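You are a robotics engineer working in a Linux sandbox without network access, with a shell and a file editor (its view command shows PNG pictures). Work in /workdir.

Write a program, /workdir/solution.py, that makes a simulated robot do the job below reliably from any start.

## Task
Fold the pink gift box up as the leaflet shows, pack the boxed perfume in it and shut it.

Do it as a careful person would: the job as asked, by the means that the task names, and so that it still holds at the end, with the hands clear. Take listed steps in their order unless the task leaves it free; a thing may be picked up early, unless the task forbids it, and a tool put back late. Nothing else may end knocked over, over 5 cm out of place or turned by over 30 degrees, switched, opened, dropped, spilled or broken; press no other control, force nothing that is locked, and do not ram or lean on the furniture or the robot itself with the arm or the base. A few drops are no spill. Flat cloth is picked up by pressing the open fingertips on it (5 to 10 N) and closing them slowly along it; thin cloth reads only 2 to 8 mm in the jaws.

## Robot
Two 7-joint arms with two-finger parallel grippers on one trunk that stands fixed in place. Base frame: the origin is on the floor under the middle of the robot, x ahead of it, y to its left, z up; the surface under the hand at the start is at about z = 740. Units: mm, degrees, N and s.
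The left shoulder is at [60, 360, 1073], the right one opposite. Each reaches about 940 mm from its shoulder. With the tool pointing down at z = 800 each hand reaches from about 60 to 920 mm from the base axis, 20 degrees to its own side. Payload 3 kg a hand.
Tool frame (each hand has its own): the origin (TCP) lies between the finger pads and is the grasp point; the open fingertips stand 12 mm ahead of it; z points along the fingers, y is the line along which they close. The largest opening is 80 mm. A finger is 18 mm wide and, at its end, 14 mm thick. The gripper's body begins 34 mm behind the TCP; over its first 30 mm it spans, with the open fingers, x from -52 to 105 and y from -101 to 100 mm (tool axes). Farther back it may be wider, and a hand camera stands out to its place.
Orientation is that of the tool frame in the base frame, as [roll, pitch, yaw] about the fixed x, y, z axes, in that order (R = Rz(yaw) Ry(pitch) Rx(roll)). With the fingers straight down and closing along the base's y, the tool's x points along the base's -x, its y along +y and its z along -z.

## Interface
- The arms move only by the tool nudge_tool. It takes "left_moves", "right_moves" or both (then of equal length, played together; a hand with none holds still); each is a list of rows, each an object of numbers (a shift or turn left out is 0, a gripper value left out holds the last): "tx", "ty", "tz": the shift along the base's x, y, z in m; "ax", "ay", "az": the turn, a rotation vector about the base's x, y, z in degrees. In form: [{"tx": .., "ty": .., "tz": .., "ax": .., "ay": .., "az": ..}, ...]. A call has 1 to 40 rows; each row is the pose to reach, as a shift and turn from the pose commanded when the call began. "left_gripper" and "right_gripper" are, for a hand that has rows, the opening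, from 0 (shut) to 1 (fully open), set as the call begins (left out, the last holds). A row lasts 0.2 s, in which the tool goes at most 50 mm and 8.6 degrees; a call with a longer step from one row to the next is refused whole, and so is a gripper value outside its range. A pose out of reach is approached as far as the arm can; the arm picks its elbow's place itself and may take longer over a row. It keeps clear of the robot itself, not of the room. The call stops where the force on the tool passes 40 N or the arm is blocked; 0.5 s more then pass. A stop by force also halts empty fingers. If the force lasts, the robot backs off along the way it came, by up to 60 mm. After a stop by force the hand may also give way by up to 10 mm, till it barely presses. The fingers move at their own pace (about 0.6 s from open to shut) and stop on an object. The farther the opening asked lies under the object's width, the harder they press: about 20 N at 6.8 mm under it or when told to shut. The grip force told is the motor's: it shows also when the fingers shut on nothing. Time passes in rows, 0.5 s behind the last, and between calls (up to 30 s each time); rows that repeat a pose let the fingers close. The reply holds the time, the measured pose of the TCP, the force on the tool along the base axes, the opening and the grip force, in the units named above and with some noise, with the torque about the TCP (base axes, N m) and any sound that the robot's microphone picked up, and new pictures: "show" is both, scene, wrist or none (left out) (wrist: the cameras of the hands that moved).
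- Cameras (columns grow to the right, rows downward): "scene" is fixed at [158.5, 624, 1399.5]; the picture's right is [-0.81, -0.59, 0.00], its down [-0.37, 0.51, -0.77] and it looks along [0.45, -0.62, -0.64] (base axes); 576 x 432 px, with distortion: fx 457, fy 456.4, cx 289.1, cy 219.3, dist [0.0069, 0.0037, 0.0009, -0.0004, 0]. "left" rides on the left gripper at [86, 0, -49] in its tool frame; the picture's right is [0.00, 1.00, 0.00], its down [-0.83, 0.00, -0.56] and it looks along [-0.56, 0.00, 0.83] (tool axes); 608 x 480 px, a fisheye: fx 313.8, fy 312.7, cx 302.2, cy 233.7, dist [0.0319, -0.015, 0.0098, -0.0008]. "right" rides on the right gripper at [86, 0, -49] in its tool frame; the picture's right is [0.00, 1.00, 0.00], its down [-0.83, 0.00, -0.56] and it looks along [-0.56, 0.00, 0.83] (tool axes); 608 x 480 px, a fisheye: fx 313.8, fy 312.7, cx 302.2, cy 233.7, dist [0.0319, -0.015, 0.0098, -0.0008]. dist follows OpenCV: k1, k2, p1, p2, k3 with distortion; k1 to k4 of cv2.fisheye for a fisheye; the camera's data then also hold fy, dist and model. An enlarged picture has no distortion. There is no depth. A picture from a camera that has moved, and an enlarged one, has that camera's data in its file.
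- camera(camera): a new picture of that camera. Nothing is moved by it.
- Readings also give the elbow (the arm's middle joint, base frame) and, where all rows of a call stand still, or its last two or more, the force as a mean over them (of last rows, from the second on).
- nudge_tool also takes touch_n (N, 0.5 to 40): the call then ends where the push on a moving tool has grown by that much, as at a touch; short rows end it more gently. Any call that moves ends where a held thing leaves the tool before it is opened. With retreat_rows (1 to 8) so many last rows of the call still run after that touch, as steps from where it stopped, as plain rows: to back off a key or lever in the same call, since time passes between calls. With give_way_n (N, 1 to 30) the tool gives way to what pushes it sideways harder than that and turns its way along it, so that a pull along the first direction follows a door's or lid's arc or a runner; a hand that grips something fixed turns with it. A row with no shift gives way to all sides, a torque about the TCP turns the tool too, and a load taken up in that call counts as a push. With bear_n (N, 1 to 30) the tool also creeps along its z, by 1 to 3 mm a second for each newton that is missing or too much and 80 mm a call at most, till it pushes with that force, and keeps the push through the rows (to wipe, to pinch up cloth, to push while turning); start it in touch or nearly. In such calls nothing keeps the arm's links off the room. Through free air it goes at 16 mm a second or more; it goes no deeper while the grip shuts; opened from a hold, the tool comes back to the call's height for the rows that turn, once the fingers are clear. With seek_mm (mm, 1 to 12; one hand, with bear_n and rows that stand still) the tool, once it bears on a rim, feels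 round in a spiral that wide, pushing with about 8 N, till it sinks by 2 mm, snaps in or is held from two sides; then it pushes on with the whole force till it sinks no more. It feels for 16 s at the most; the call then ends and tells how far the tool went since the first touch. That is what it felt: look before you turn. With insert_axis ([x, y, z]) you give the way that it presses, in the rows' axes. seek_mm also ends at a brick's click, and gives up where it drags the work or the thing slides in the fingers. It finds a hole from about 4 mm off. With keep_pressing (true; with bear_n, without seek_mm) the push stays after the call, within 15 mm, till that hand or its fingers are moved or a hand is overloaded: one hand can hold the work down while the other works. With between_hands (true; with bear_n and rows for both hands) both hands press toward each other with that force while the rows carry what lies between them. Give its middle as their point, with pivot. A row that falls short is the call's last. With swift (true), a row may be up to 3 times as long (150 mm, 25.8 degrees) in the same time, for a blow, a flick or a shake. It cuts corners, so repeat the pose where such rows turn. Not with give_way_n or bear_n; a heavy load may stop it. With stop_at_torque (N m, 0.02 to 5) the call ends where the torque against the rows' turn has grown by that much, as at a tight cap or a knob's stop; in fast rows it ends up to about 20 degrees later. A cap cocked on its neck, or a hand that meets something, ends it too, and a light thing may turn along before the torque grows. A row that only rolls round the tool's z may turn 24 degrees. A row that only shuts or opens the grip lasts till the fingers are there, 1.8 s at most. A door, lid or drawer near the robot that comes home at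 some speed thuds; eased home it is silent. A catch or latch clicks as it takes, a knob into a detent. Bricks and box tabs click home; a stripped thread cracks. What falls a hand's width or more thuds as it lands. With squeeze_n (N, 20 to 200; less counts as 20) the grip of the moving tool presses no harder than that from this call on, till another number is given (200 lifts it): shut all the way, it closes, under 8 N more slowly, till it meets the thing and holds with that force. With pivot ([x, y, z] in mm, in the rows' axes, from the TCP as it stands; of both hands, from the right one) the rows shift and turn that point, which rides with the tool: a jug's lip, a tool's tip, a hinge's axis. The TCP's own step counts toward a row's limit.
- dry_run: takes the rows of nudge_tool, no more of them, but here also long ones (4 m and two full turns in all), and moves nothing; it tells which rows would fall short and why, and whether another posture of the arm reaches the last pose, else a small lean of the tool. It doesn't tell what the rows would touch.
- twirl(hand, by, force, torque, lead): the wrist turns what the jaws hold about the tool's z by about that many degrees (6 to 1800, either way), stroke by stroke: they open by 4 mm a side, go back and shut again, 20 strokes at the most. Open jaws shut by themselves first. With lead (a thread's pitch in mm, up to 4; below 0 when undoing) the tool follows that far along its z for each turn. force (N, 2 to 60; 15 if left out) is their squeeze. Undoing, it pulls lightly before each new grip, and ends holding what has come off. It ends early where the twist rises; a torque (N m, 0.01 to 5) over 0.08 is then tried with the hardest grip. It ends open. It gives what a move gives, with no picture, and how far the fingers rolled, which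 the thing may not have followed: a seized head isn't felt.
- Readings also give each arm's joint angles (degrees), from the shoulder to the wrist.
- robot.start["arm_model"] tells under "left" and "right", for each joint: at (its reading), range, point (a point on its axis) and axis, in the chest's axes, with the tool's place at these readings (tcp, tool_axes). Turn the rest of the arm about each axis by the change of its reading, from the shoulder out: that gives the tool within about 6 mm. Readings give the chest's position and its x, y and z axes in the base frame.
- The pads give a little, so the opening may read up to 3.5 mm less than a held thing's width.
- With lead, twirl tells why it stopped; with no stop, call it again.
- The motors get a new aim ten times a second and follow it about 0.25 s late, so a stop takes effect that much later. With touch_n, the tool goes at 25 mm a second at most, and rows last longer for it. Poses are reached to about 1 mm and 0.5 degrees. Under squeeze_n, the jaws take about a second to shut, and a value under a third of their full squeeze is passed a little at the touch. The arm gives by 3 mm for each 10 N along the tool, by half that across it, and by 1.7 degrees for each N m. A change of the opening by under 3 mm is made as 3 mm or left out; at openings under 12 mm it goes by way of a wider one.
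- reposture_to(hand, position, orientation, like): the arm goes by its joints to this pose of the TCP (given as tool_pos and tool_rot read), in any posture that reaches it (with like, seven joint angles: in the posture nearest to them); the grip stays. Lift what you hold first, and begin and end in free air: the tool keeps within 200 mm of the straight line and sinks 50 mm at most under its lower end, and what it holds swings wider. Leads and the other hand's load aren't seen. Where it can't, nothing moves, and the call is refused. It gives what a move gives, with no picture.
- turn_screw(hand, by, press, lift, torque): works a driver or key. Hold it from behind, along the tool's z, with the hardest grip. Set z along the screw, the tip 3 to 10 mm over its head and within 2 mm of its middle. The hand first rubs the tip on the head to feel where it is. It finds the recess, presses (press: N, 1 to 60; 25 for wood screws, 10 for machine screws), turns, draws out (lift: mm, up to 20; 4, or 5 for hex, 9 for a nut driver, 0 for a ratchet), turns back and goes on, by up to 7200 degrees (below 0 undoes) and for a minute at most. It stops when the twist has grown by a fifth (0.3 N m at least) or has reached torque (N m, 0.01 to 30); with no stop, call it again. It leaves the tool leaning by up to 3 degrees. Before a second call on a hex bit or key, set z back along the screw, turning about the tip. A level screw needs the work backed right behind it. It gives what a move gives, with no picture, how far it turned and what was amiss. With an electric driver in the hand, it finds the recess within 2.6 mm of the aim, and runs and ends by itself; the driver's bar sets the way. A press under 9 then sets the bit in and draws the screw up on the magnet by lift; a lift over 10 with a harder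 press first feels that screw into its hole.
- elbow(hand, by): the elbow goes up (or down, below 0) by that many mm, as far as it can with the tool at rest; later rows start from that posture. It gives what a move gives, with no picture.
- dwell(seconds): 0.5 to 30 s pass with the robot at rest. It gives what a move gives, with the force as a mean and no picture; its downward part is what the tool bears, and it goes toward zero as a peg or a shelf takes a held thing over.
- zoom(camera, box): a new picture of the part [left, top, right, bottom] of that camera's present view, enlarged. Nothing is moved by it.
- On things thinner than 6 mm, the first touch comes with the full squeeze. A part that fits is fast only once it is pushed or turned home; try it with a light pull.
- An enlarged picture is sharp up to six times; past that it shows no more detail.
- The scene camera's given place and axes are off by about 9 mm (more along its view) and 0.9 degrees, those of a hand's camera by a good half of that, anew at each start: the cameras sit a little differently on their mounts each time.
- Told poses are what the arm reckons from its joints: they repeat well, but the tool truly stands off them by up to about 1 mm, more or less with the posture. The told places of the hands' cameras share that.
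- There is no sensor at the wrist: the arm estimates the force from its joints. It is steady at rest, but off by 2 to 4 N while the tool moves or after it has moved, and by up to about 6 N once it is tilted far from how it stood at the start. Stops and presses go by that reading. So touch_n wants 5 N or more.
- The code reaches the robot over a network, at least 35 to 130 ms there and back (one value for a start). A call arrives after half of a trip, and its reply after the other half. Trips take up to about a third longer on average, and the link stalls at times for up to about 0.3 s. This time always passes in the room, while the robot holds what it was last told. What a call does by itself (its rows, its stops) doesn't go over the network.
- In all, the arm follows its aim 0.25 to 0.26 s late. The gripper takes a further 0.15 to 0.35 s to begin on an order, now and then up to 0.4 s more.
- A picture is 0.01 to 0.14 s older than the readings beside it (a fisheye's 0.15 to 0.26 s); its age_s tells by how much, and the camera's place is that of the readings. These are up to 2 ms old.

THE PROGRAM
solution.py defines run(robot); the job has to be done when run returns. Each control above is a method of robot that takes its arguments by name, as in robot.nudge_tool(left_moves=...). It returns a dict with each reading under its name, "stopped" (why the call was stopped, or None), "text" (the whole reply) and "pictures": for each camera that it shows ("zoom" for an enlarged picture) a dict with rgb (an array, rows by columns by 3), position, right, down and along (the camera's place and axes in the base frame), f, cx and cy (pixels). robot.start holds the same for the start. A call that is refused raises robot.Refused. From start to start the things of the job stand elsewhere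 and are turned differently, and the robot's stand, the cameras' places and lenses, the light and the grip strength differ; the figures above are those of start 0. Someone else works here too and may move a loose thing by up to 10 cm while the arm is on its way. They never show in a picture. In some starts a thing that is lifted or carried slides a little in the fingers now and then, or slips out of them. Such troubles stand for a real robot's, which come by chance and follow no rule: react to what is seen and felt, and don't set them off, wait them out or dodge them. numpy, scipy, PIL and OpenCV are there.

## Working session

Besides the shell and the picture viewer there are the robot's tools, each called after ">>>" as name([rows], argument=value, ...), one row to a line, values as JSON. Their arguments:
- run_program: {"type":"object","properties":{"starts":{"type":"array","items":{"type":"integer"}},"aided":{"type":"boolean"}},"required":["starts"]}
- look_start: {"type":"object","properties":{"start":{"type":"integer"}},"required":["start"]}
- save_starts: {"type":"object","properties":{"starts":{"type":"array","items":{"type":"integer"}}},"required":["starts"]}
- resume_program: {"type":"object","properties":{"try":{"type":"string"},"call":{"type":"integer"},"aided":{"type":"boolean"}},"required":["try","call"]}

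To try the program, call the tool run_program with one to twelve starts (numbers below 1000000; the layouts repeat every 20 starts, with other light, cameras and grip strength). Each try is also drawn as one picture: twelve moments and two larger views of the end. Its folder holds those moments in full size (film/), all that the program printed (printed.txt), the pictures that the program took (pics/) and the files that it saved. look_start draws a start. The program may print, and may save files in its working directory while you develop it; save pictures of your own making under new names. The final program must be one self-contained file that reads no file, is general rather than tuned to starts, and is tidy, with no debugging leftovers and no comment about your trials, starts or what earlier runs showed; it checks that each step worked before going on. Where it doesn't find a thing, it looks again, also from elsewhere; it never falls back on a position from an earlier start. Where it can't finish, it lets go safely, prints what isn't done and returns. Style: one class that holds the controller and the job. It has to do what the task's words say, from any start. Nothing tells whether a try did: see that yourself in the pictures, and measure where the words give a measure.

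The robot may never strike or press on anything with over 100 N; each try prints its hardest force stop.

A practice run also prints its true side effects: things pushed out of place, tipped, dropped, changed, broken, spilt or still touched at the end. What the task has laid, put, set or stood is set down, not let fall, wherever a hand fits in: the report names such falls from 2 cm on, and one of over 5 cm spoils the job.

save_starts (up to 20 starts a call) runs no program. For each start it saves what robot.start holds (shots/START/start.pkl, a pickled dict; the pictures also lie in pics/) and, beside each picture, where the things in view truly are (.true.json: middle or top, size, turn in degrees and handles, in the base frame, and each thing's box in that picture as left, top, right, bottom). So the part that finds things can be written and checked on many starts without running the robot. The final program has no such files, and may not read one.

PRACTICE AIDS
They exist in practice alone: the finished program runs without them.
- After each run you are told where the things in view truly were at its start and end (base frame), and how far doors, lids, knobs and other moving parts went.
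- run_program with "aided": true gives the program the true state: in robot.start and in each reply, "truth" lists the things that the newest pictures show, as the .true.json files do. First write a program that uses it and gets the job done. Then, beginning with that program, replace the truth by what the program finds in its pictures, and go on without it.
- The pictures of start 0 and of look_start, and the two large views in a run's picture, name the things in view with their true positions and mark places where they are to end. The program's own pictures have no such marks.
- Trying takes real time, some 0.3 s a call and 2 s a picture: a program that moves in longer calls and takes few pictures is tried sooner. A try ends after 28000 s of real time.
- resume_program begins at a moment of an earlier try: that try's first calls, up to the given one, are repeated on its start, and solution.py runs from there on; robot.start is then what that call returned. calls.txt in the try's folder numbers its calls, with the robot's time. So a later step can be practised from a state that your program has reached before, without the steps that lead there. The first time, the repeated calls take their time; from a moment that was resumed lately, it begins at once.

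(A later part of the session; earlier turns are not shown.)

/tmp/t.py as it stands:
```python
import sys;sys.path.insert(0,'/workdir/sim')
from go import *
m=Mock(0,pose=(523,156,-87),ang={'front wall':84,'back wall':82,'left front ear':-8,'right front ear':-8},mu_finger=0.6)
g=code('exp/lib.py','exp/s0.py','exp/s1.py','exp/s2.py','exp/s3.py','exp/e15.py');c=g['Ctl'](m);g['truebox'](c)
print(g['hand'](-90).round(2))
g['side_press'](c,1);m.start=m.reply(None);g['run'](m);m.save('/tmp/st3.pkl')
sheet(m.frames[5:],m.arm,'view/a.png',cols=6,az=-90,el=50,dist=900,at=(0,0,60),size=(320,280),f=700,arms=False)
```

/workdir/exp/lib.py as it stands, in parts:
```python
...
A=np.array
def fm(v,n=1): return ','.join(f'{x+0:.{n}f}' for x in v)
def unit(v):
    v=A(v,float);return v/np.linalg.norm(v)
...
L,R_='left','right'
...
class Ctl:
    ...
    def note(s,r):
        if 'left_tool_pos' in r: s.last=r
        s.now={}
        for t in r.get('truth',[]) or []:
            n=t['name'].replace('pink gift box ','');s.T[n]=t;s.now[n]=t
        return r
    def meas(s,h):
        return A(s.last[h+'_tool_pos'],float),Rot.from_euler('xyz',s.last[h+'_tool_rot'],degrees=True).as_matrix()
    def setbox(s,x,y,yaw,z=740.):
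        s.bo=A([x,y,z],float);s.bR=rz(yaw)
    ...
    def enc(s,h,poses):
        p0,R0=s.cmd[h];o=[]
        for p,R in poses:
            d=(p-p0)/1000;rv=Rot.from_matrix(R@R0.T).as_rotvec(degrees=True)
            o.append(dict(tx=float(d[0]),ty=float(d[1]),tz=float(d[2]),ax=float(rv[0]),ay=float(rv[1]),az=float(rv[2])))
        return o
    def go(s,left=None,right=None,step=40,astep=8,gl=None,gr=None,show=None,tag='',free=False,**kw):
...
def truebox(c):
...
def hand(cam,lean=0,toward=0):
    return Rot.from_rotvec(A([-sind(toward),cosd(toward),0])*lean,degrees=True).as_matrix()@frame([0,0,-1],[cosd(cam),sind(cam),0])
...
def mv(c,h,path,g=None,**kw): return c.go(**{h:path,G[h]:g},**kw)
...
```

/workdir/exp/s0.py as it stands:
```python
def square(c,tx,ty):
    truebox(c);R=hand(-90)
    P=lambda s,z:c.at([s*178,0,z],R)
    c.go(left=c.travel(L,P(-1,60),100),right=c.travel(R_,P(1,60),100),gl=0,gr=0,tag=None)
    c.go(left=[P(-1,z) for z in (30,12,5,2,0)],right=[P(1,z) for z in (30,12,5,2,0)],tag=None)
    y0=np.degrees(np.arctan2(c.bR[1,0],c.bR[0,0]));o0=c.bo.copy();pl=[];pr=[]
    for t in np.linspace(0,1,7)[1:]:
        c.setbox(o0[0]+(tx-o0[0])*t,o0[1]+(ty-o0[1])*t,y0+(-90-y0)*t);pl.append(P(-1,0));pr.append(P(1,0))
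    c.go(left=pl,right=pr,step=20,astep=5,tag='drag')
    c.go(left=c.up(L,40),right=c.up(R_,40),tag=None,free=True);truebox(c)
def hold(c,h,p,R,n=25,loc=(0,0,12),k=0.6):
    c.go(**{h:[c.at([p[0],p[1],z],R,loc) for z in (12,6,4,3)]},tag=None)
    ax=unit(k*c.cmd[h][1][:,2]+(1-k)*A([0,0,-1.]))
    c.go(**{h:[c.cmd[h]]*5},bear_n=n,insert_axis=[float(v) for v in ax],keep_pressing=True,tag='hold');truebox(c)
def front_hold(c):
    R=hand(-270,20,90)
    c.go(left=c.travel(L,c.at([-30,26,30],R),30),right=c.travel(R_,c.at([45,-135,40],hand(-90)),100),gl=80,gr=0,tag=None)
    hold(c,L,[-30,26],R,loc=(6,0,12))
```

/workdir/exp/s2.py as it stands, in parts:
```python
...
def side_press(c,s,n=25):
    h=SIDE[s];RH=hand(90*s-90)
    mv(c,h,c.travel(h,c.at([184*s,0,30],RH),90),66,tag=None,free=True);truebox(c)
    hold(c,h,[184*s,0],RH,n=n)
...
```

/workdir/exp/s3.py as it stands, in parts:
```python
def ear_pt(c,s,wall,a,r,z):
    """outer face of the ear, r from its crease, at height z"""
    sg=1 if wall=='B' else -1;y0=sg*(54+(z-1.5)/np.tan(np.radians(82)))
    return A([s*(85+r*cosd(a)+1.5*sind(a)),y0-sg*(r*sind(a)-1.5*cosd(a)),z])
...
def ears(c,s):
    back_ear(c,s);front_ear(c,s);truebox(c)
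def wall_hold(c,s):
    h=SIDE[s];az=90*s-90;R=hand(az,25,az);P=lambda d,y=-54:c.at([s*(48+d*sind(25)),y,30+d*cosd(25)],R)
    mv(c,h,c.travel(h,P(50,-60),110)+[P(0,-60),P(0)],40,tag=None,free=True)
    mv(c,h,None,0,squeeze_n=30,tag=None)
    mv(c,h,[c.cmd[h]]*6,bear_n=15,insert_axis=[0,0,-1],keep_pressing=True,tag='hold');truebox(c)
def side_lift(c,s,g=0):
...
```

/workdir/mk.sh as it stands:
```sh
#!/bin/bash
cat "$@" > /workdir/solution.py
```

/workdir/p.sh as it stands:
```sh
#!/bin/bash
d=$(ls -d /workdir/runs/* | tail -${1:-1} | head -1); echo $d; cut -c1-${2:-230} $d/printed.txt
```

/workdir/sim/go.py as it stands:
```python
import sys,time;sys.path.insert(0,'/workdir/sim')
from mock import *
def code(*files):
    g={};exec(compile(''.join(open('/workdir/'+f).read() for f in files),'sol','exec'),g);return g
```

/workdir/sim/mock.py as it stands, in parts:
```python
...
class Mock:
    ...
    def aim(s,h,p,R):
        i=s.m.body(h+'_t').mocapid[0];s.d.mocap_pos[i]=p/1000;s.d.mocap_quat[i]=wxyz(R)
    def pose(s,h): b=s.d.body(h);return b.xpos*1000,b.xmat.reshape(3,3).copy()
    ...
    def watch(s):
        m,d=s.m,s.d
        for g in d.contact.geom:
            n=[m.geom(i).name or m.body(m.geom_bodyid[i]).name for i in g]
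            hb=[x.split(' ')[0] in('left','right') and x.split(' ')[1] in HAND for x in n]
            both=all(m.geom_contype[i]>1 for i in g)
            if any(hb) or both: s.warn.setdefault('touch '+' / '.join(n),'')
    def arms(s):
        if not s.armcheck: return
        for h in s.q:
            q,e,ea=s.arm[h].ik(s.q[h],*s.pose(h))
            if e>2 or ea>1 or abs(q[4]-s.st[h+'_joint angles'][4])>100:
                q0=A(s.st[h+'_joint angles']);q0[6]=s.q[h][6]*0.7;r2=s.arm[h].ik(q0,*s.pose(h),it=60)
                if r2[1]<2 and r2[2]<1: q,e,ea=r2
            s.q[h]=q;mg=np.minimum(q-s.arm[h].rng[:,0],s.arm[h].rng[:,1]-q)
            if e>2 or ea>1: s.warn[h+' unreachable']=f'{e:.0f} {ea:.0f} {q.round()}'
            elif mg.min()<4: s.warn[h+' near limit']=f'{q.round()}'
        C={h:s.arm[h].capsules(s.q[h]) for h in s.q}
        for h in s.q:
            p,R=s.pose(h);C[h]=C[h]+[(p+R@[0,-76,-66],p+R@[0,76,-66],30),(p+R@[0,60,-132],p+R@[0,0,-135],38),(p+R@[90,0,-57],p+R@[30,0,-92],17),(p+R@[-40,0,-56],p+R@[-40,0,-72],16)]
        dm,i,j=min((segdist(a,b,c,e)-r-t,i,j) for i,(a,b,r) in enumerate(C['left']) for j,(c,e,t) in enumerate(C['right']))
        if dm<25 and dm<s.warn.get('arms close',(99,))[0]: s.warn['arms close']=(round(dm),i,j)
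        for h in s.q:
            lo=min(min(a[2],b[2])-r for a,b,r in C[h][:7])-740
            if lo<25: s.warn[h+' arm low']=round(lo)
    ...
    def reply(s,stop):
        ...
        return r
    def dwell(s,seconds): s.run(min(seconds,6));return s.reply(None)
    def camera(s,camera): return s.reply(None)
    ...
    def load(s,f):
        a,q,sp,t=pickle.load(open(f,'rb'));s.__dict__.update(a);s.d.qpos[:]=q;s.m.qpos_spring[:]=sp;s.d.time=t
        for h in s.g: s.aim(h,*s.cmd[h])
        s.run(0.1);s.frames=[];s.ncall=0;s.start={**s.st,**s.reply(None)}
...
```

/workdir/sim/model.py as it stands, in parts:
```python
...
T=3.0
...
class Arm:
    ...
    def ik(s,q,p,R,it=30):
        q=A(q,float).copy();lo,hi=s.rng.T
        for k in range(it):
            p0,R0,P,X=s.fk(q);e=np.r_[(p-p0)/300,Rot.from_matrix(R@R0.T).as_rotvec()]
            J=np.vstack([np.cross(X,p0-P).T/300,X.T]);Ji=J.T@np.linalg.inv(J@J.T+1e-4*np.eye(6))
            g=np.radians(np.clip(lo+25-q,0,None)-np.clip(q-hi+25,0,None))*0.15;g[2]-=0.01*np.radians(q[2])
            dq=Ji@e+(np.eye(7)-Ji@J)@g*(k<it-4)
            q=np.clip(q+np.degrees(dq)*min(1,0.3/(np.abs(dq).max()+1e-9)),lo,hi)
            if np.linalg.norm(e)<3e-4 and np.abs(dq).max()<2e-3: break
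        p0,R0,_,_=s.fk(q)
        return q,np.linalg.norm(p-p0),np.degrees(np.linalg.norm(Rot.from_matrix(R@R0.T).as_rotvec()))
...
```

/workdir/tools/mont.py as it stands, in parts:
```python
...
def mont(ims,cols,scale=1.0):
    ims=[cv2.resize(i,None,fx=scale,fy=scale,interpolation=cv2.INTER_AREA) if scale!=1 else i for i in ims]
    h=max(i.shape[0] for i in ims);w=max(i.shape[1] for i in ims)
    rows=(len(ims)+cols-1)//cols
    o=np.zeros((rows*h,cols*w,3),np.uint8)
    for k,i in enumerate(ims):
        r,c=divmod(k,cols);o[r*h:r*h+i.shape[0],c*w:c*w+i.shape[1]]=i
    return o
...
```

```bash
cd /workdir && ./p.sh 1 150 | head -14; tail -12 runs/024_start0/calls.txt | tr '\n' ';'
```

```text
/workdir/runs/024_start0
[2] low t=105 L p=-119,-5,20 e=-0.1,0.2,0.2 F=-2,0,1 o=50 | F=84 B=84 lfe=-8 rfe=-8 lbe=61 rbe=-5 | 523,156,742 -87 0
[3] dwell t=106 L p=-119,-5,20 e=-0.1,0.3,0.1 F=-2,0,0 o=50 R p=184,0,15 e=-0.1,0.0,0.0 F=5,-8,28 o=66 | F=84 B=84 lfe=-8 rfe=-8 lbe=61 rbe=-5 | 523,1
[4] mid t=109 L p=-90,-3,36 e=-0.1,-0.3,0.8 F=-0,2,1 o=50 | F=84 B=83 lfe=-8 rfe=-8 lbe=64 rbe=-5 | 523,156,742 -87 0
[5] ear t=112 L p=-30,27,39 e=-0.3,0.1,0.1 F=1,1,1 o=50 | F=84 B=68 LID=1 lfe=-8 rfe=-8 lbe=143 rbe=-5 | 523,156,742 -87 0
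[6] dwell t=116 L p=-30,27,39 e=-0.3,0.0,0.1 F=1,1,1 o=50 R p=184,0,15 e=-0.1,0.1,0.0 F=5,-8,28 o=66 | F=84 B=68 LID=1 lfe=-8 rfe=-8 lbe=143 rbe=-5 | 
[8] out t=120 L p=-70,-5,86 e=0.1,-0.2,0.1 F=0,2,1 o=50 | F=84 B=68 LID=1 lfe=-8 rfe=-8 lbe=82 rbe=-5 | 523,156,742 -87 0
  OFF left [-6.6 -3.1 65.8] 3 
[10] low t=124 L p=-139,-96,31 e=0.0,0.0,0.0 F=-3,-1,4 o=37 STOP stopped in row 4 (left hand): the force on the tool passed its limit at 64 N (the rea
[11] dwell t=125 L p=-139,-97,31 e=0.2,-0.8,-0.1 F=-3,-0,4 o=37 R p=184,1,15 e=0.2,0.4,0.5 F=2,0,1 o=66 | F=80 B=68 lfe=-4 rfe=-8 lbe=82 rbe=-5 lo=1 r
  OFF left [-40.1  26.5  -8.2] 1 
[12] mid t=127 L p=-135,-88,30 e=-28.4,-38.8,-8.2 F=-4,-2,10 o=39 | F=82 B=68 lfe=-2 rfe=-8 lbe=82 rbe=-5 lo=2 ro=-9 lt=1 rt=2 ri=4 | 529,149,745 -88 
  OFF left [-39.4  25.3 -11.1] 1 
[13] ear t=129 L p=-96,-99,27 e=-27.1,-38.2,-11.1 F=-1,1,-1 o=39 | F=71 B=68 lfe=-8 rfe=-8 lbe=82 rbe=-5 lo=1 lt=1 | 543,126,742 -91 0
75 176.0 s dwell;76 178.1 s nudge_tool;77 181.3 s nudge_tool;78 182.5 s nudge_tool;79 184.3 s nudge_tool;80 186.0 s nudge_tool;81 188.6 s nudge_tool;82 189.9 s nudge_tool;83 191.5 s nudge_tool;84 193.0 s nudge_tool;85 196.6 s dwell;86 197.9 s nudge_tool;
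```

```bash
cd /workdir && cat > exp/e16.py <<'EOF'
def run(robot):
    c=Ctl(robot);truebox(c);s=-1;h=L
    print(robot.start['left_joint angles'],robot.start['left_elbow'],robot.start['right_joint angles'],robot.start['right_elbow'])
    g=40;az=90*s-90;R=hand(az,25,az)
    def P(a,r,z,gap=0):
        return c.at(ear_pt(c,s,'F',a,r,z)+A([0,-gap,0]),R,(-8.7,-s*(g/2+np.interp(a,[75,105],[13.5,0])),12))
    rows=c.rows({h:[P(-8,41,80,10),P(-8,41,30,10),P(-8,41,13,10)]},40,8)
    print(robot.dry_run(left_moves=c.enc(h,rows[h]))['text'][:900])
    for i in range(0,len(rows[h]),3):
        r=mv(c,h,rows[h][i:i+3],g,tag=None);print(r['left_joint angles'],r['left_elbow'],r['text'][:200].split('clock')[0])
EOF
./mk.sh exp/lib.py exp/s0.py exp/s1.py exp/s2.py exp/s3.py exp/e16.py; python -c "
import pickle;s=pickle.load(open('shots/0/start.pkl','rb'));print(s['arm_model']['left']['range'],s['arm_model']['right']['range'])"
```

```text
[[-164.0, 164.0], [-99.0, 99.0], [-164.0, 164.0], [6.0, 174.0], [-164.0, 164.0], [-33.0, 179.0], [-209.0, 119.0]] [[-164.0, 164.0], [-99.0, 99.0], [-164.0, 164.0], [6.0, 174.0], [-164.0, 164.0], [-33.0, 179.0], [-209.0, 119.0]]
```

>>> resume_program(try="024_start0", call=50, aided=true)

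```text
start 0: the program ran to its end; ended at 126 s after 6 calls; force stops 0; side effects: gift box right inner is still touched; gift box left front ear is still touched; picture: runs/025_start0/film.png
truly, at the start (base frame, mm): pink gift box middle [532.0, 153.0, 741.0], turned -80.0 degrees; boxed perfume middle [581.0, -165.0, 756.0], turned 160.0 degrees; pink gift box inside top [536.0, 154.0, 743.0], turned -80.0 degrees; pink gift box left wall top middle [505.0, 301.0, 741.0], turned to 0.0 degrees (shut 90.0, open 0.0); pink gift box left outer wall middle [511.0, 269.0, 741.0], turned to -0.0 degrees (shut 90.0, open 0.0); pink gift box left front ear middle [432.0, 245.0, 741.0], turned to -0.0 degrees (shut 90.0, open 0.0); pink gift box left inner wall middle [499.0, 332.0, 741.0], turned to 0.0 degrees (shut 90.0, open 0.0); pink gift box left back ear middle [593.0, 275.0, 741.0], turned to 0.0 degrees (shut 90.0, open 0.0); pink gift box front wall middle [451.0, 138.0, 741.0], turned to 0.0 degrees (shut 90.0, open 0.0); pink gift box back wall middle [614.0, 168.0, 741.0], turned to -0.0 degrees (shut 90.0, open 0.0); pink gift box left lid wing middle [677.0, 280.0, 741.0], turned to 0.0 degrees (shut 90.0, open 0.0); pink gift box lid middle [694.0, 183.0, 741.0], turned to -0.0 degrees (shut 90.0, open 0.0); pink gift box right front ear middle [472.0, 32.0, 741.0], turned to -0.0 degrees (shut 90.0, open 0.0); pink gift box right outer wall middle [553.0, 38.0, 741.0], turned to -0.0 degrees (shut 90.0, open 0.0); pink gift box right back ear middle [632.0, 61.0, 741.0], turned to 0.0 degrees (shut 90.0, open 0.0); pink gift box right wall top middle [559.0, 6.0, 741.0], turned to 0.0 degrees (shut 90.0, open 0.0)
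truly, at the end (base frame, mm): pink gift box middle [523.0, 156.0, 742.0], turned -87.0 degrees; boxed perfume middle [581.0, -165.0, 756.0], turned 160.0 degrees; pink gift box inside top [527.0, 156.0, 743.0], turned -87.0 degrees; pink gift box right inner wall middle [532.0, -26.0, 741.0], turned to 0.3 degrees (shut 90.0, open 0.0); pink gift box right wall top middle [530.0, 6.0, 741.0], turned to -0.3 degrees (shut 90.0, open 0.0); pink gift box left front ear middle [458.0, 261.0, 769.0], turned to -5.7 degrees (shut 90.0, open 0.0); pink gift box right outer wall middle [529.0, 38.0, 742.0], turned to 0.0 degrees (shut 90.0, open 0.0); pink gift box right front ear middle [469.0, 44.0, 769.0], turned to -7.9 degrees (shut 90.0, open 0.0); pink gift box right back ear middle [594.0, 51.0, 766.0], turned to -4.7 degrees (shut 90.0, open 0.0); pink gift box left wall top middle [515.0, 305.0, 742.0], turned to 0.0 degrees (shut 90.0, open 0.0); pink gift box left outer wall middle [517.0, 273.0, 742.0], turned to 0.0 degrees (shut 90.0, open 0.0); pink gift box left inner wall middle [514.0, 337.0, 742.0], turned to 0.0 degrees (shut 90.0, open 0.0); pink gift box front wall middle [466.0, 153.0, 770.0], turned to 84.4 degrees (shut 90.0, open 0.0); pink gift box left back ear middle [561.0, 246.0, 776.0], turned to 82.5 degrees (shut 90.0, open 0.0); pink gift box right lid wing middle [622.0, 62.0, 845.0], turned to 0.0 degrees (shut 90.0, open 0.0); pink gift box back wall middle [588.0, 159.0, 769.0], turned to 68.1 degrees (shut 90.0, open 0.0)
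truly, parts that move: pink gift box left wall top turns from 90 (shut) to 0 (open) degrees: 0 at the start, 0 to 0 on the way, 0 at the end; pink gift box left outer wall turns from 90 (shut) to 0 (open) degrees: -0 at the start, -0 to 0.2 on the way, 0 at the end; pink gift box left front ear turns from 90 (shut) to 0 (open) degrees: -0 at the start, -7.9 to -0 on the way, -5.7 at the end; pink gift box left inner wall turns from 90 (shut) to 0 (open) degrees: 0 at the start, 0 to 0 on the way, 0 at the end; pink gift box left back ear turns from 90 (shut) to 0 (open) degrees: 0 at the start, -4.7 to 143.2 on the way, 82.5 at the end; pink gift box front wall turns from 90 (shut) to 0 (open) degrees: 0 at the start, 0 to 84.4 on the way, 84.4 at the end; pink gift box back wall turns from 90 (shut) to 0 (open) degrees: -0 at the start, -0 to 84 on the way, 68.1 at the end; pink gift box left lid wing turns from 90 (shut) to 0 (open) degrees: 0 at the start, -0.2 to 0 on the way, -0.2 at the end
[12.0, 27.6, 15.0, 121.4, 140.1, -22.1, -116.8] [268.2, 293.9, 1316.0] [13.0, 39.6, 20.4, 117.2, -28.7, 28.2, -38.0] [308.1, -274.2, 1266.9]
left hand would fall short: row 12 (row 12: joint 6, 7 at its end (1 is at the shoulder); short by 4.0 mm and 3.0 degrees; another posture of the arm reaches the last pose)
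[-4.2, 21.8, 28.4, 132.8, 133.6, -12.9, -134.8] [247.1, 333.9, 1338.9] 
[-37.0, 25.7, 57.2, 139.7, 125.2, -12.9, -155.7] [242.9, 411.0, 1337.9] 
[-59.4, 41.7, 74.1, 142.1, 120.1, -22.5, -183.4] [244.1, 515.0, 1294.1] 
[-67.5, 54.2, 78.3, 142.5, 119.3, -32.7, -208.1] [237.1, 575.0, 1243.8] 
[-57.7, 55.1, 65.1, 139.6, 111.1, -25.2, -204.0] [271.9, 555.9, 1225.0]
```

```bash
cd /workdir && cat > exp/e17.py <<'EOF'
def run(robot):
    c=Ctl(robot);c.setbox(523,156,-90);log=[]
    def J(t,r,hs=(L,R_)):
        print(t,' '.join(f"{h[0]} q={fm(r[h+'_joint angles'],0)} e={fm(r[h+'_elbow'],0)}" for h in hs))
    r=c.go(left=c.at([-150,-30,200],hand(-90)),right=c.at([150,-30,200],hand(-90)),tag=None);J('0',r)
    for h in (L,R_):
        r=c.note(robot.elbow(hand=h,by=-120));J('elbow',r);print(r['text'][:200].split('clock')[0])
    robot.camera(camera='scene')
    for h in (L,R_):
        r=c.note(robot.elbow(hand=h,by=-100));J('elbow',r)
    robot.camera(camera='scene')
    c.go(left=[c.cmd[L]]*10,right=[c.cmd[R_]]*10,tag=None);J('still',c.last)
    for (x,y,z,az,l,tw) in ((150,-30,120,0,25,0),(150,-100,120,0,25,0),(130,0,120,-90,20,-90),(200,-30,120,-90,0,0),(130,-30,120,-90,30,90),(150,-30,200,-90,0,0)):
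        r=c.go(left=c.at([-x,y,z],hand(-180-az,l,-180-tw)),right=c.at([x,y,z],hand(az,l,tw)),tag=None);J(f'{az},{l}',r)
    robot.camera(camera='scene')
    r=c.go(right=c.at([150,-30,300],hand(-180+40)),tag=None)
    r=c.go(right=c.at([150,-30,300],hand(-140,-75,-140)),tag=None,show='wrist');J('look',r)
EOF
./mk.sh exp/lib.py exp/e17.py
```

```text
(no output)
```

>>> run_program(starts=[0], aided=true)

```text
start 0: the program ran to its end; ended at 28 s after 17 calls; force stops 0; side effects: none; picture: runs/026_start0/film.png
truly, at the start (base frame, mm): pink gift box middle [532.0, 153.0, 741.0], turned -80.0 degrees; boxed perfume middle [581.0, -165.0, 756.0], turned 160.0 degrees; pink gift box inside top [536.0, 154.0, 743.0], turned -80.0 degrees; pink gift box left wall top middle [505.0, 301.0, 741.0], turned to 0.0 degrees (shut 90.0, open 0.0); pink gift box left outer wall middle [511.0, 269.0, 741.0], turned to -0.0 degrees (shut 90.0, open 0.0); pink gift box left front ear middle [432.0, 245.0, 741.0], turned to -0.0 degrees (shut 90.0, open 0.0); pink gift box left inner wall middle [499.0, 332.0, 741.0], turned to 0.0 degrees (shut 90.0, open 0.0); pink gift box left back ear middle [593.0, 275.0, 741.0], turned to 0.0 degrees (shut 90.0, open 0.0); pink gift box front wall middle [451.0, 138.0, 741.0], turned to 0.0 degrees (shut 90.0, open 0.0); pink gift box back wall middle [614.0, 168.0, 741.0], turned to -0.0 degrees (shut 90.0, open 0.0); pink gift box left lid wing middle [677.0, 280.0, 741.0], turned to 0.0 degrees (shut 90.0, open 0.0); pink gift box lid middle [694.0, 183.0, 741.0], turned to -0.0 degrees (shut 90.0, open 0.0); pink gift box right front ear middle [472.0, 32.0, 741.0], turned to -0.0 degrees (shut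 90.0, open 0.0); pink gift box right outer wall middle [553.0, 38.0, 741.0], turned to -0.0 degrees (shut 90.0, open 0.0); pink gift box right back ear middle [632.0, 61.0, 741.0], turned to 0.0 degrees (shut 90.0, open 0.0); pink gift box right wall top middle [559.0, 6.0, 741.0], turned to 0.0 degrees (shut 90.0, open 0.0)
truly, at the end (base frame, mm): pink gift box middle [532.0, 153.0, 741.0], turned -80.0 degrees; boxed perfume middle [581.0, -165.0, 756.0], turned 160.0 degrees; pink gift box inside top [536.0, 154.0, 743.0], turned -80.0 degrees; pink gift box left wall top middle [505.0, 301.0, 741.0], turned to 0.0 degrees (shut 90.0, open 0.0); pink gift box left inner wall middle [499.0, 332.0, 741.0], turned to 0.0 degrees (shut 90.0, open 0.0); pink gift box left outer wall middle [511.0, 269.0, 741.0], turned to -0.0 degrees (shut 90.0, open 0.0); pink gift box left front ear middle [432.0, 245.0, 741.0], turned to -0.0 degrees (shut 90.0, open 0.0); pink gift box left back ear middle [593.0, 275.0, 741.0], turned to 0.0 degrees (shut 90.0, open 0.0); pink gift box front wall middle [451.0, 138.0, 741.0], turned to 0.0 degrees (shut 90.0, open 0.0); pink gift box back wall middle [614.0, 168.0, 741.0], turned to -0.0 degrees (shut 90.0, open 0.0); pink gift box left lid wing middle [677.0, 280.0, 741.0], turned to 0.0 degrees (shut 90.0, open 0.0); pink gift box right front ear middle [472.0, 32.0, 741.0], turned to -0.0 degrees (shut 90.0, open 0.0); pink gift box right wall top middle [559.0, 6.0, 741.0], turned to 0.0 degrees (shut 90.0, open 0.0); pink gift box right outer wall middle [553.0, 38.0, 741.0], turned to -0.0 degrees (shut 90.0, open 0.0); pink gift box right inner wall middle [565.0, -25.0, 741.0], turned to 0.0 degrees (shut 90.0, open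 0.0); pink gift box lid middle [694.0, 183.0, 741.0], turned to -0.0 degrees (shut 90.0, open 0.0)
truly, parts that move: pink gift box left wall top turns from 90 (shut) to 0 (open) degrees: 0 at the start, 0 to 0 on the way, 0 at the end; pink gift box left outer wall turns from 90 (shut) to 0 (open) degrees: -0 at the start, -0 to -0 on the way, -0 at the end; pink gift box left front ear turns from 90 (shut) to 0 (open) degrees: -0 at the start, -0 to -0 on the way, -0 at the end; pink gift box left inner wall turns from 90 (shut) to 0 (open) degrees: 0 at the start, 0 to 0 on the way, 0 at the end; pink gift box left back ear turns from 90 (shut) to 0 (open) degrees: 0 at the start, 0 to 0 on the way, 0 at the end; pink gift box front wall turns from 90 (shut) to 0 (open) degrees: 0 at the start, 0 to 0 on the way, 0 at the end; pink gift box back wall turns from 90 (shut) to 0 (open) degrees: -0 at the start, -0 to -0 on the way, -0 at the end; pink gift box left lid wing turns from 90 (shut) to 0 (open) degrees: 0 at the start, 0 to 0 on the way, 0 at the end
0 l q=4,-8,3,148,1,40,7 e=97,353,1397 r q=26,12,14,122,-4,46,43 e=181,-278,1365
elbow l q=-75,-52,80,143,59,66,-35 e=77,105,1276 r q=26,12,14,122,-4,46,43 e=181,-278,1365

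elbow l q=-75,-52,80,143,59,66,-35 e=77,105,1277 r q=-33,55,85,118,-60,71,78 e=327,-433,1246

elbow l q=-80,-73,80,141,72,83,-42 e=87,52,1178 r q=-33,55,85,117,-60,71,78 e=327,-433,1247
elbow l q=-80,-73,80,141,72,83,-41 e=87,52,1179 r q=-32,78,95,116,-77,89,84 e=364,-455,1147
still l q=-80,-73,80,141,72,83,-41 e=87,52,1179 r q=-32,78,95,116,-77,89,84 e=364,-455,1147
0,25 l q=-95,-56,93,143,85,83,-147 e=167,104,1245 r q=-45,82,80,127,-85,53,-10 e=341,-524,1105
0,25 l q=-83,-56,86,155,86,82,-149 e=111,94,1255 r q=-48,80,80,138,-90,51,-1 e=331,-537,1116
-90,20 l q=-76,-66,97,147,98,52,-48 e=67,56,1191 r q=-28,72,81,120,-98,74,95 e=366,-433,1161
-90,0 l q=-88,-63,93,144,76,66,-48 e=135,75,1214 r q=-40,76,85,124,-81,78,82 e=348,-497,1144
-90,30 l q=-101,-62,101,121,53,93,-32 e=194,94,1207 r q=-21,83,83,94,-54,93,71 e=383,-395,1103
-90,0 l q=-78,-63,80,142,66,74,-39 e=81,74,1230 r q=-33,69,91,116,-71,82,82 e=352,-451,1188
look l q=-78,-63,80,142,66,74,-39 e=81,74,1230 r q=-47,78,87,114,-4,63,89 e=333,-530,1133
```

```bash
cd /workdir && ls runs/026_start0/pics/*.png && python - <<'EOF'
import cv2,glob,sys
sys.path.insert(0,'tools');from mont import mont
fs=sorted(glob.glob('runs/026_start0/pics/*.png'))
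ims=[cv2.resize(cv2.imread(f),(576,440)) for f in fs if '000' not in f]
cv2.imwrite('view/a.png',mont(ims,2))
EOF
```

```text
runs/026_start0/pics/000_left.png
runs/026_start0/pics/000_right.png
runs/026_start0/pics/000_scene.png
runs/026_start0/pics/005_scene.png
runs/026_start0/pics/008_scene.png
runs/026_start0/pics/018_scene.png
runs/026_start0/pics/020_right.png
```

View /workdir/view/a.png

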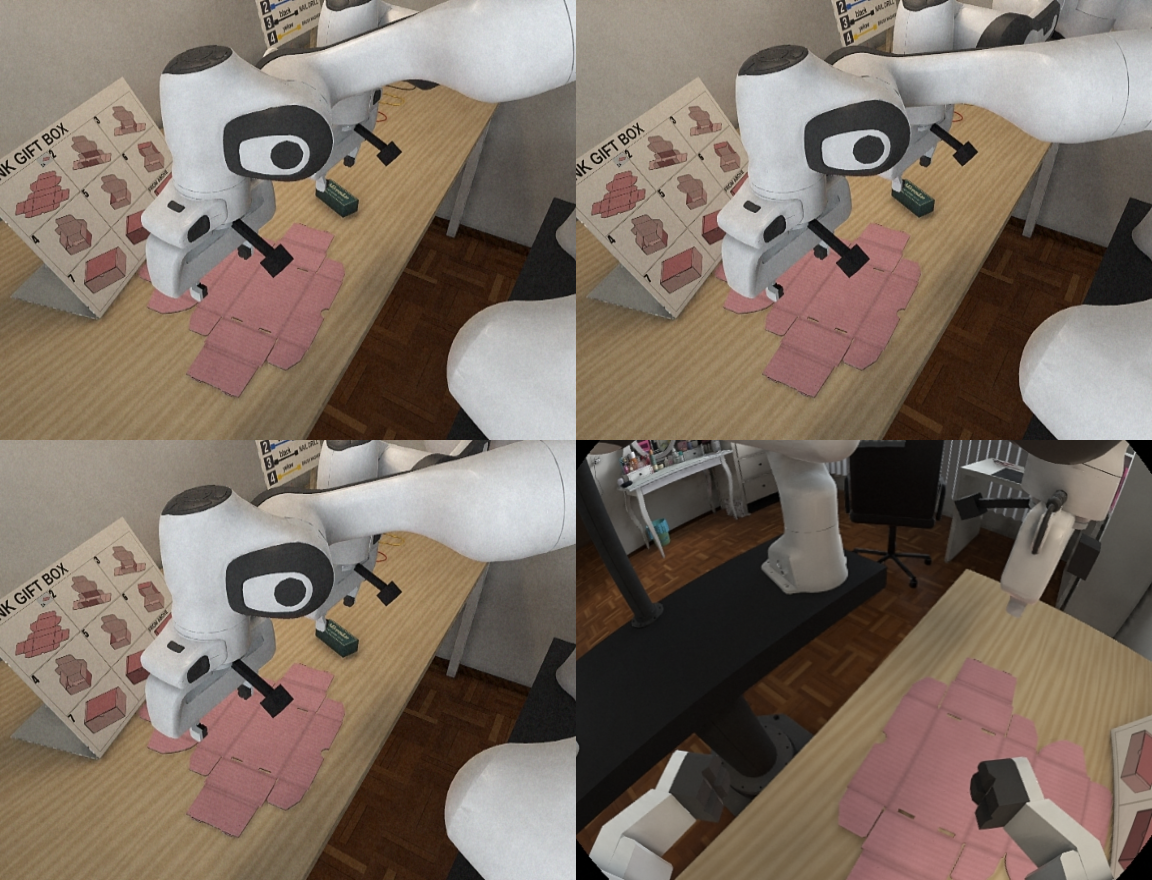

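```bash
cd /workdir && cat > /tmp/k.py <<'EOF'
import sys;sys.path.insert(0,'/workdir/sim')
from go import *
g=code('exp/lib.py');hand=g['hand']
st=pickle.load(open('shots/0/start.pkl','rb'))
class Rb: start=st
c=g['Ctl'](Rb);c.setbox(523,156,-90)
real={'left':[(-80,-73,80,141,72,83,-41),(-95,-56,93,143,85,83,-147),(-83,-56,86,155,86,82,-149),(-76,-66,97,147,98,52,-48),(-88,-63,93,144,76,66,-48),(-101,-62,101,121,53,93,-32),(-78,-63,80,142,66,74,-39)],
'right':[(-32,78,95,116,-77,89,84),(-45,82,80,127,-85,53,-10),(-48,80,80,138,-90,51,-1),(-28,72,81,120,-98,74,95),(-40,76,85,124,-81,78,82),(-21,83,83,94,-54,93,71),(-33,69,91,116,-71,82,82)]}
for h,s in (('left',-1),('right',1)):
    arm=Arm(st['arm_model'][h]);q=A(real[h][0],float);c.cmd[h]=c.at([150*s,-30,200],hand(-90))
    for k,(x,y,z,az,l,tw) in enumerate(((150,-30,120,0,25,0),(150,-100,120,0,25,0),(130,0,120,-90,20,-90),(200,-30,120,-90,0,0),(130,-30,120,-90,30,90),(150,-30,200,-90,0,0))):
        t=c.at([x*s,y,z],hand(az,l,tw) if s>0 else hand(-180-az,l,-180-tw))
        for p,R in c.rows({h:[t]},10,2)[h]:
            for _ in range(3):
                p0,R0,P,X=arm.fk(q);e=np.r_[(p-p0)/300,Rot.from_matrix(R@R0.T).as_rotvec()];J=np.vstack([np.cross(X,p0-P).T/300,X.T]);q=q+np.degrees(np.linalg.pinv(J)@e)
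        c.cmd[h]=t;print(h,q.round(),real[h][k+1])
for i in range(20):
    s=pickle.load(open(f'shots/{i}/start.pkl','rb'));print(i,np.round(s['pictures']['scene']['position']),np.round(s['left_joint angles']),np.round(s['right_joint angles']),s['chest position'])
EOF
python /tmp/k.py
```

```text
left [ -95.  -56.   93.  143.   85.   82. -147.] (-95, -56, 93, 143, 85, 83, -147)
left [ -83.  -56.   87.  155.   86.   82. -149.] (-83, -56, 86, 155, 86, 82, -149)
left [-76. -66.  98. 147.  99.  51. -48.] (-76, -66, 97, 147, 98, 52, -48)
left [-88. -63.  93. 144.  76.  67. -48.] (-88, -63, 93, 144, 76, 66, -48)
left [-101.  -63.  101.  121.   54.   93.  -32.] (-101, -62, 101, 121, 53, 93, -32)
left [-78. -63.  80. 142.  66.  75. -39.] (-78, -63, 80, 142, 66, 74, -39)
right [-46.  95.  85. 127. -93.  64. -10.] (-45, 82, 80, 127, -85, 53, -10)
right [-50.  94.  83. 138. -97.  64.  -2.] (-48, 80, 80, 138, -90, 51, -1)
right [ -30.   89.   89.  121. -110.   89.   92.] (-28, 72, 81, 120, -98, 74, 95)
right [-40.  94.  92. 124. -92.  94.  83.] (-40, 76, 85, 124, -81, 78, 82)
right [-21.  98.  95.  93. -69. 104.  76.] (-21, 83, 83, 94, -54, 93, 71)
right [-31.  89. 100. 116. -84.  98.  85.] (-33, 69, 91, 116, -71, 82, 82)
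0 [ 158.  624. 1400.] [  6. -14.   5. 150.   2.  44.   9.] [ 12.   8.   5. 107.  -1.  65.  17.] [-0.2, 0.0, 1073.0]
1 [ 121. 1021. 1645.] [-21. -15.   1. 151.   0.  44. -21.] [ 27.  13.   6. 104.  -1.  63.  33.] [-0.1, -0.2, 1073.1]
2 [ 242.  679. 1385.] [  8.  11.   5. 103.  -1.  66.  13.] [ 14.   1.   4. 119.  -0.  60.  18.] [-0.1, -0.1, 1073.1]
3 [ 100. -568. 1325.] [  4.  -2.   5. 132.   0.  50.   9.] [  8.  -2.   4. 135.   0.  47.  12.] [-0.2, -0.0, 1073.1]
4 [ 428. -619. 1416.] [  5.   8.  -1. 120.   0.  51.   5.] [ 22.  -0.   8. 123.   0.  57.  30.] [-0.1, 0.1, 1073.1]
5 [ 376. -144. 1710.] [ 12.   8.   8. 110.  -1.  62.  21.] [ -0. -15.   4. 134.   1.  60.   3.] [0.1, -0.1, 1073.0]
6 [ -90.  979. 1561.] [-16. -12.   1. 140.   0.  52. -15.] [ 33.  -1.   4. 126.   0.  55.  36.] [0.2, 0.2, 1072.8]
7 [ 133.  584. 1535.] [  5. -33.   5. 150.   3.  62.   8.] [ 25.  -3.   4. 128.   0.  56.  29.] [0.0, 0.0, 1073.1]
8 [ 142. 1062. 1502.] [  5. -18.   5. 150.   2.  48.   8.] [ 14.   2.   5. 131.  -0.  48.  18.] [-0.0, 0.1, 1073.0]
9 [ 580.  784. 1361.] [ -2.  -3.  -0. 126.   0.  57.  -2.] [ 15.   0.   4. 127.   0.  53.  19.] [0.1, -0.1, 1072.9]
10 [  22.  938. 1558.] [  4. -23.   6. 142.   2.  62.   8.] [ 10.  -3.   5. 130.   0.  53.  15.] [0.1, 0.0, 1073.2]
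11 [ 337. -936. 1484.] [ -0.  -4.   1. 133.   0.  51.   0.] [ 22.   1.   4. 118.  -0.  62.  26.] [-0.0, -0.0, 1073.0]
12 [ 162.  988. 1605.] [  2. -15.   5. 135.   1.  60.   5.] [ 18.  -6.   5. 133.   1.  53.  22.] [-0.1, 0.1, 1073.0]
13 [ 258.  777. 1378.] [ 16.  -4.   7. 137.   1.  46.  22.] [ 15.   2.   5. 131.  -0.  47.  20.] [-0.1, -0.0, 1073.1]
14 [ 215. 1456. 1750.] [  9. -14.   7. 144.   2.  50.  15.] [  6.   2.   4. 120.  -0.  58.  10.] [-0.1, 0.1, 1073.0]
15 [-348. 1128. 1871.] [  3. -41.   0. 158.   0.  63.   3.] [26. 23.  5. 96. -2. 60. 31.] [0.0, -0.0, 1073.0]
16 [ 158.  152. 1675.] [-18. -24.   2. 146.   1.  58. -16.] [ 30.  -2.   5. 130.   0.  52.  35.] [0.1, -0.0, 1072.9]
17 [ 296. 1074. 1668.] [  5.  -1.   3. 120.   0.  61.   7.] [18. 24.  4. 94. -2. 62. 22.] [0.2, 0.1, 1073.0]
18 [ 333. -532. 1409.] [ -3. -20.   4. 151.   2.  49.  -0.] [ 32.   1.   5. 128.  -0.  51.  37.] [0.1, 0.0, 1072.9]
19 [  98. -332. 1604.] [  5.  -5.   2. 125.   0.  61.   8.] [  8.  11.   5. 115.  -1.  54.  13.] [-0.0, -0.2, 1073.1]
```

```bash
cd /workdir && cat >> exp/lib.py <<'EOF'
class Kin:
    def __init__(s,m,chest,side):
        s.at=A(m['at']);s.lo,s.hi=A(m['range']).T;s.pt=A(m['point'])+chest;s.ax=A(m['axis']);s.ax/=np.linalg.norm(s.ax,axis=1)[:,None]
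        s.tcp=A(m['tcp'])+chest;u,_,v=np.linalg.svd(A(m['tool_axes']).T);s.R=u@v;s.side=side
    def fk(s,q):
        R=np.eye(3);t=np.zeros(3);P=[];X=[];rs=Rot.from_rotvec(s.ax*np.radians(q-s.at)[:,None]).as_matrix()
        for i in range(7):
            P.append(R@s.pt[i]+t);X.append(R@s.ax[i]);t=t+R@(s.pt[i]-rs[i]@s.pt[i]);R=R@rs[i]
        return R@s.tcp+t,R@s.R,A(P),A(X)
    def swivel(s,q):
        _,_,P,X=s.fk(A(q,float));d=unit(P[5]-P[1]);out=unit(np.cross(d,[0,0,1.]));up=np.cross(out,d);e=P[3]-P[1]
        return np.degrees(np.arctan2(s.side*e@out,e@up))
    def ik(s,q,p,R,sw=None,it=40):
        q=A(q,float).copy()
        for k in range(it):
            p0,R0,P,X=s.fk(q);e=np.r_[(p-p0)/300,Rot.from_matrix(R@R0.T).as_rotvec()];J=np.vstack([np.cross(X,p0-P).T/300,X.T])
            if sw is not None:
                a=s.swivel(q);e=np.r_[e,np.radians(sw-a)];J=np.vstack([J,[(s.swivel(q+d*0.1)-a)/0.1 for d in np.eye(7)]])
            dq=J.T@np.linalg.solve(J@J.T+1e-4*np.eye(len(e)),e);q+=np.degrees(dq)*min(1,0.3/(np.abs(dq).max()+1e-9))
            if np.linalg.norm(e)<1e-3: break
        return q
    def out(s,p,R,sw):
        k=s.side;az=np.degrees(np.arctan2(R[1,0],R[0,0]));az=(az-(-90+k*100)+180)%360-180+(-90+k*100)
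        return s.ik([-30*k,55,80*k,125,-65*k,70,(80 if k>0 else -80)-(az+180-90*(1-k)/2*0)%360*0],p,R,sw)
def kin(c,h): return Kin(c.robot.start['arm_model'][h] if 'arm_model' in c.robot.start else pickle.load(open('/workdir/shots/0/start.pkl','rb'))['arm_model'][h],A([0,0,1073.]),1 if h==R_ else -1)
def swing(c,h,pose,sw=55):
    k=kin(c,h);sd=k.side;q=k.ik([-30*sd,55,80*sd,125,-65*sd,70,-45],*pose,sw);q[6]=(q[6]+225)%360-225
    e=Rot.from_matrix(pose[1]).as_euler('xyz',degrees=True)
    r=c.note(c.robot.reposture_to(hand=h,position=[float(v) for v in pose[0]],orientation=[float(v) for v in e],like=[float(v) for v in q]));c.n+=1;c.cmd[h]=c.meas(h)
    print('swing',h,fm(q,0),'got',fm(r[h+'_joint angles'],0),f"t={r['clock']:.0f}",r['stopped'] or '')
def joints(c): print('   q',*[f"{h[0]} {fm(c.last[h+'_joint angles'],0)} sw={kin(c,h).swivel(c.last[h+'_joint angles']):.0f}" for h in (L,R_)])
EOF
python - <<'EOF'
s=open('/workdir/exp/lib.py').read()
a=s.index('    def out(s,p,R,sw):');b=s.index('def kin(')
open('/workdir/exp/lib.py','w').write(s[:a]+s[b:])
s=open('/workdir/sim/model.py').read()
s=s.replace("g=np.radians(np.clip(lo+25-q,0,None)-np.clip(q-hi+25,0,None))*0.15;g[2]-=0.01*np.radians(q[2])","g=np.radians(np.clip(lo+18-q,0,None)-np.clip(q-hi+18,0,None))*0.3")
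open('/workdir/sim/model.py','w').write(s)
s=open('/workdir/sim/mock.py').read()
a=s.index("\n            if e>2 or ea>1 or abs(q[4]");b=s.index("s.q[h]=q;mg=")
s=s[:a]+";"+s[b:]
s=s.replace("            elif mg.min()<4: s.warn[h+' near limit']=f'{q.round()}'","            elif mg.min()<8: s.warn[h+' near limit']=f'{q.round()}'\n            if q[5]<12: s.warn[h+' wrist straight']=f'{q.round()}'")
s=s.replace("    def dwell(s,seconds)","""    def reposture_to(s,hand,position,orientation,like):
        h=hand;R=Rot.from_euler('xyz',orientation,degrees=True).as_matrix();q1=s.arm[h].ik(A(like),A(position),R)[0];q0=s.q[h];s.keep.pop(h,None)
        for t in np.linspace(0,1,100):
            s.q[h]=q0+(q1-q0)*t;s.cmd[h]=s.arm[h].fk(s.q[h])[:2];s.aim(h,*s.cmd[h]);s.run(0.03);s.watch()
        s.run(0.3);s.arms();return s.reply(None)
    def dwell(s,seconds)""")
open('/workdir/sim/mock.py','w').write(s)
EOF
cat > exp/e15.py <<'EOF'
def run(robot):
    c=Ctl(robot);truebox(c)
    c.go(left=c.at([-150,60,300],hand(-90)),right=c.up(R_,40),tag=None,free=True)
    c.go(right=c.at([220,-30,200],hand(-90)),tag=None)
    swing(c,L,c.at([-200,0,260],hand(-150)));swing(c,R_,c.at([220,0,200],hand(-30)))
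    side_press(c,1);joints(c)
    ears(c,-1);joints(c)
    side_press(c,-1);c.go(right=c.up(R_,40),tag=None,free=True)
    ears(c,1);joints(c)
    c.go(right=c.at([200,-30,100],hand(-90)),left=c.up(L,40),tag=None,free=True);truebox(c)
    wall_hold(c,-1);joints(c);side_lift(c,1);joints(c)
EOF
time python /tmp/t.py | cut -c1-170 | grep -v -e dwell -e mid -e low; ./mk.sh exp/lib.py exp/s0.py exp/s1.py exp/s2.py exp/s3.py exp/e15.py
```

```text
[[ 0. -1.  0.]
 [-1. -0.  0.]
 [ 0.  0. -1.]]
[3] hold t=7 R p=184,0,15 e=0.0,0.0,0.0 F=0,0,25 o=66 | F=83 B=80 lfe=-8 rfe=-8 | 523,156,742 -87 0
swing left 83,-53,-74,137,-53,73,-17 got 83,-53,-74,137,-53,73,-17 t=15 
swing right -42,54,85,119,-59,70,7 got -42,54,85,119,-59,70,7 t=18 
[7] hold t=23 R p=184,0,15 e=0.0,0.0,0.0 F=0,0,25 o=66 | F=83 B=80 lfe=-8 rfe=-8 | 523,156,742 -87 0
   q l 83,-53,-74,137,-53,73,-17 sw=55 r -26,70,64,112,-79,59,-14 sw=59
[12] ear t=35 L p=-30,27,39 e=-0.7,-0.3,0.1 F=-2,-1,0 o=50 | F=80 B=74 lfe=-9 rfe=-8 lbe=144 lo=-1 rt=-1 ri=1 | 523,155,742 -87 0
[15] out t=42 L p=-70,-5,86 e=0.0,0.0,-0.0 F=0,0,0 o=50 | F=83 B=81 LID=-1 lfe=-8 rfe=-8 lbe=83 rt=-1 ri=1 | 524,155,742 -87 0
[20] ear t=52 L p=-70,-61,38 e=-1.0,0.3,0.1 F=-3,1,0 o=40 | F=80 B=84 lfe=153 rfe=-8 lbe=83 | 525,155,742 -88 0
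[22] out t=58 L p=-112,-65,87 e=-0.0,0.0,-0.0 F=0,0,0 o=40 | F=81 B=83 lfe=89 rfe=-9 lbe=83 | 525,156,742 -88 0
   q l 91,-72,-108,150,-79,45,-38 sw=70 r -26,70,64,113,-79,59,-14 sw=59
[25] hold t=63 L p=-184,-0,15 e=0.0,0.0,0.0 F=-0,-0,25 o=66 | F=81 B=83 lfe=89 rfe=-9 lbe=83 | 525,156,742 -88 0
[31] ear t=77 R p=30,27,39 e=0.6,-0.3,0.1 F=2,-1,0 o=50 | F=78 B=73 lfe=89 rfe=-9 lbe=83 rbe=143 lt=-1 rt=-1 li=1 | 525,156,742 -87 0
[34] out t=84 R p=70,-5,86 e=-0.0,0.0,-0.0 F=0,0,0 o=50 | F=81 B=81 LID=-1 lfe=89 rfe=-9 lbe=83 rbe=83 ro=1 lt=-1 li=1 | 525,156,742 -87 0
[39] ear t=94 R p=70,-61,38 e=1.0,0.3,0.2 F=3,1,1 o=40 | F=81 B=85 LID=-1 lfe=89 rfe=153 lbe=83 rbe=83 | 526,157,742 -87 0
[41] out t=100 R p=112,-65,87 e=0.0,0.0,-0.0 F=0,0,0 o=40 | F=81 B=84 LID=-1 lfe=89 rfe=89 lbe=83 rbe=83 | 526,157,742 -87 0
   q l 107,-64,-115,135,-87,55,-33 sw=58 r -33,71,69,125,-82,37,-7 sw=64
[45] hold t=109 L p=-53,-54,41 e=0.0,0.0,0.0 F=-0,0,15 o=3 | F=90 B=82 lfe=89 rfe=89 lbe=83 rbe=83 | 526,157,742 -87 0
   q l 106,-74,-115,143,-87,39,-28 sw=69 r -32,52,70,123,-63,56,73 sw=48
[47] pre t=113 R p=222,-28,12 e=1.0,0.0,0.0 F=3,0,0 o=-1 | F=90 B=82 lfe=89 rfe=89 lbe=83 rbe=83 | 526,157,742 -87 0
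[48] lift t=114 R p=214,-28,53 e=0.9,-0.1,0.0 F=3,-0,0 o=-0 | F=90 B=82 lfe=89 rfe=89 lbe=83 rbe=83 lo=1 ro=13 rt=8 ri=7 | 526,157,742 -87 0
[49] lift t=116 R p=162,-28,116 e=0.5,-0.0,-0.1 F=2,-0,-0 o=-0 | F=90 B=82 lfe=89 rfe=89 lbe=83 rbe=83 lo=1 ro=48 rt=14 ri=12 | 526,156,742 -87 0
[51] off t=120 R p=232,-28,88 e=-0.0,-0.0,-0.0 F=0,0,0 o=0 | F=90 B=82 lfe=89 rfe=89 lbe=83 rbe=83 ro=16 rt=-1 ri=-1 | 526,156,742 -87 0
   q l 106,-74,-115,143,-87,39,-28 sw=69 r -35,52,67,125,-66,53,72 sw=47
real	0m35.162s
user	0m35.257s
sys	0m0.086s
```

```bash
cd /workdir && sed -i 's/q=k.ik(\[-30\*sd,55,80\*sd,125,-65\*sd,70,-45\]/q=k.ik([-30,55,80,125,-65,70,20]/' exp/lib.py && time python /tmp/t.py | cut -c1-170 | grep -e ' q ' -e swing -e '!!'; ./mk.sh exp/lib.py exp/s0.py exp/s1.py exp/s2.py exp/s3.py exp/e15.py
```

```text
swing left -97,53,106,137,-53,73,-17 got -97,53,106,137,-53,73,-17 t=15 
swing right -42,54,85,119,-59,70,7 got -42,54,85,119,-59,70,7 t=18 
   q l -97,53,106,137,-53,73,-17 sw=55 r -26,70,64,112,-79,59,-14 sw=59
   q l -89,72,72,150,-79,45,-38 sw=70 r -26,70,64,113,-79,59,-14 sw=59
   q l -73,64,65,135,-87,55,-33 sw=58 r -33,71,69,125,-82,37,-7 sw=64
   q l -74,74,65,143,-87,39,-28 sw=69 r -32,52,70,123,-63,56,73 sw=48
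   q l -74,74,65,143,-87,39,-28 sw=69 r -35,52,67,125,-66,53,72 sw=47
real	0m33.130s
user	0m33.216s
sys	0m0.076s
```

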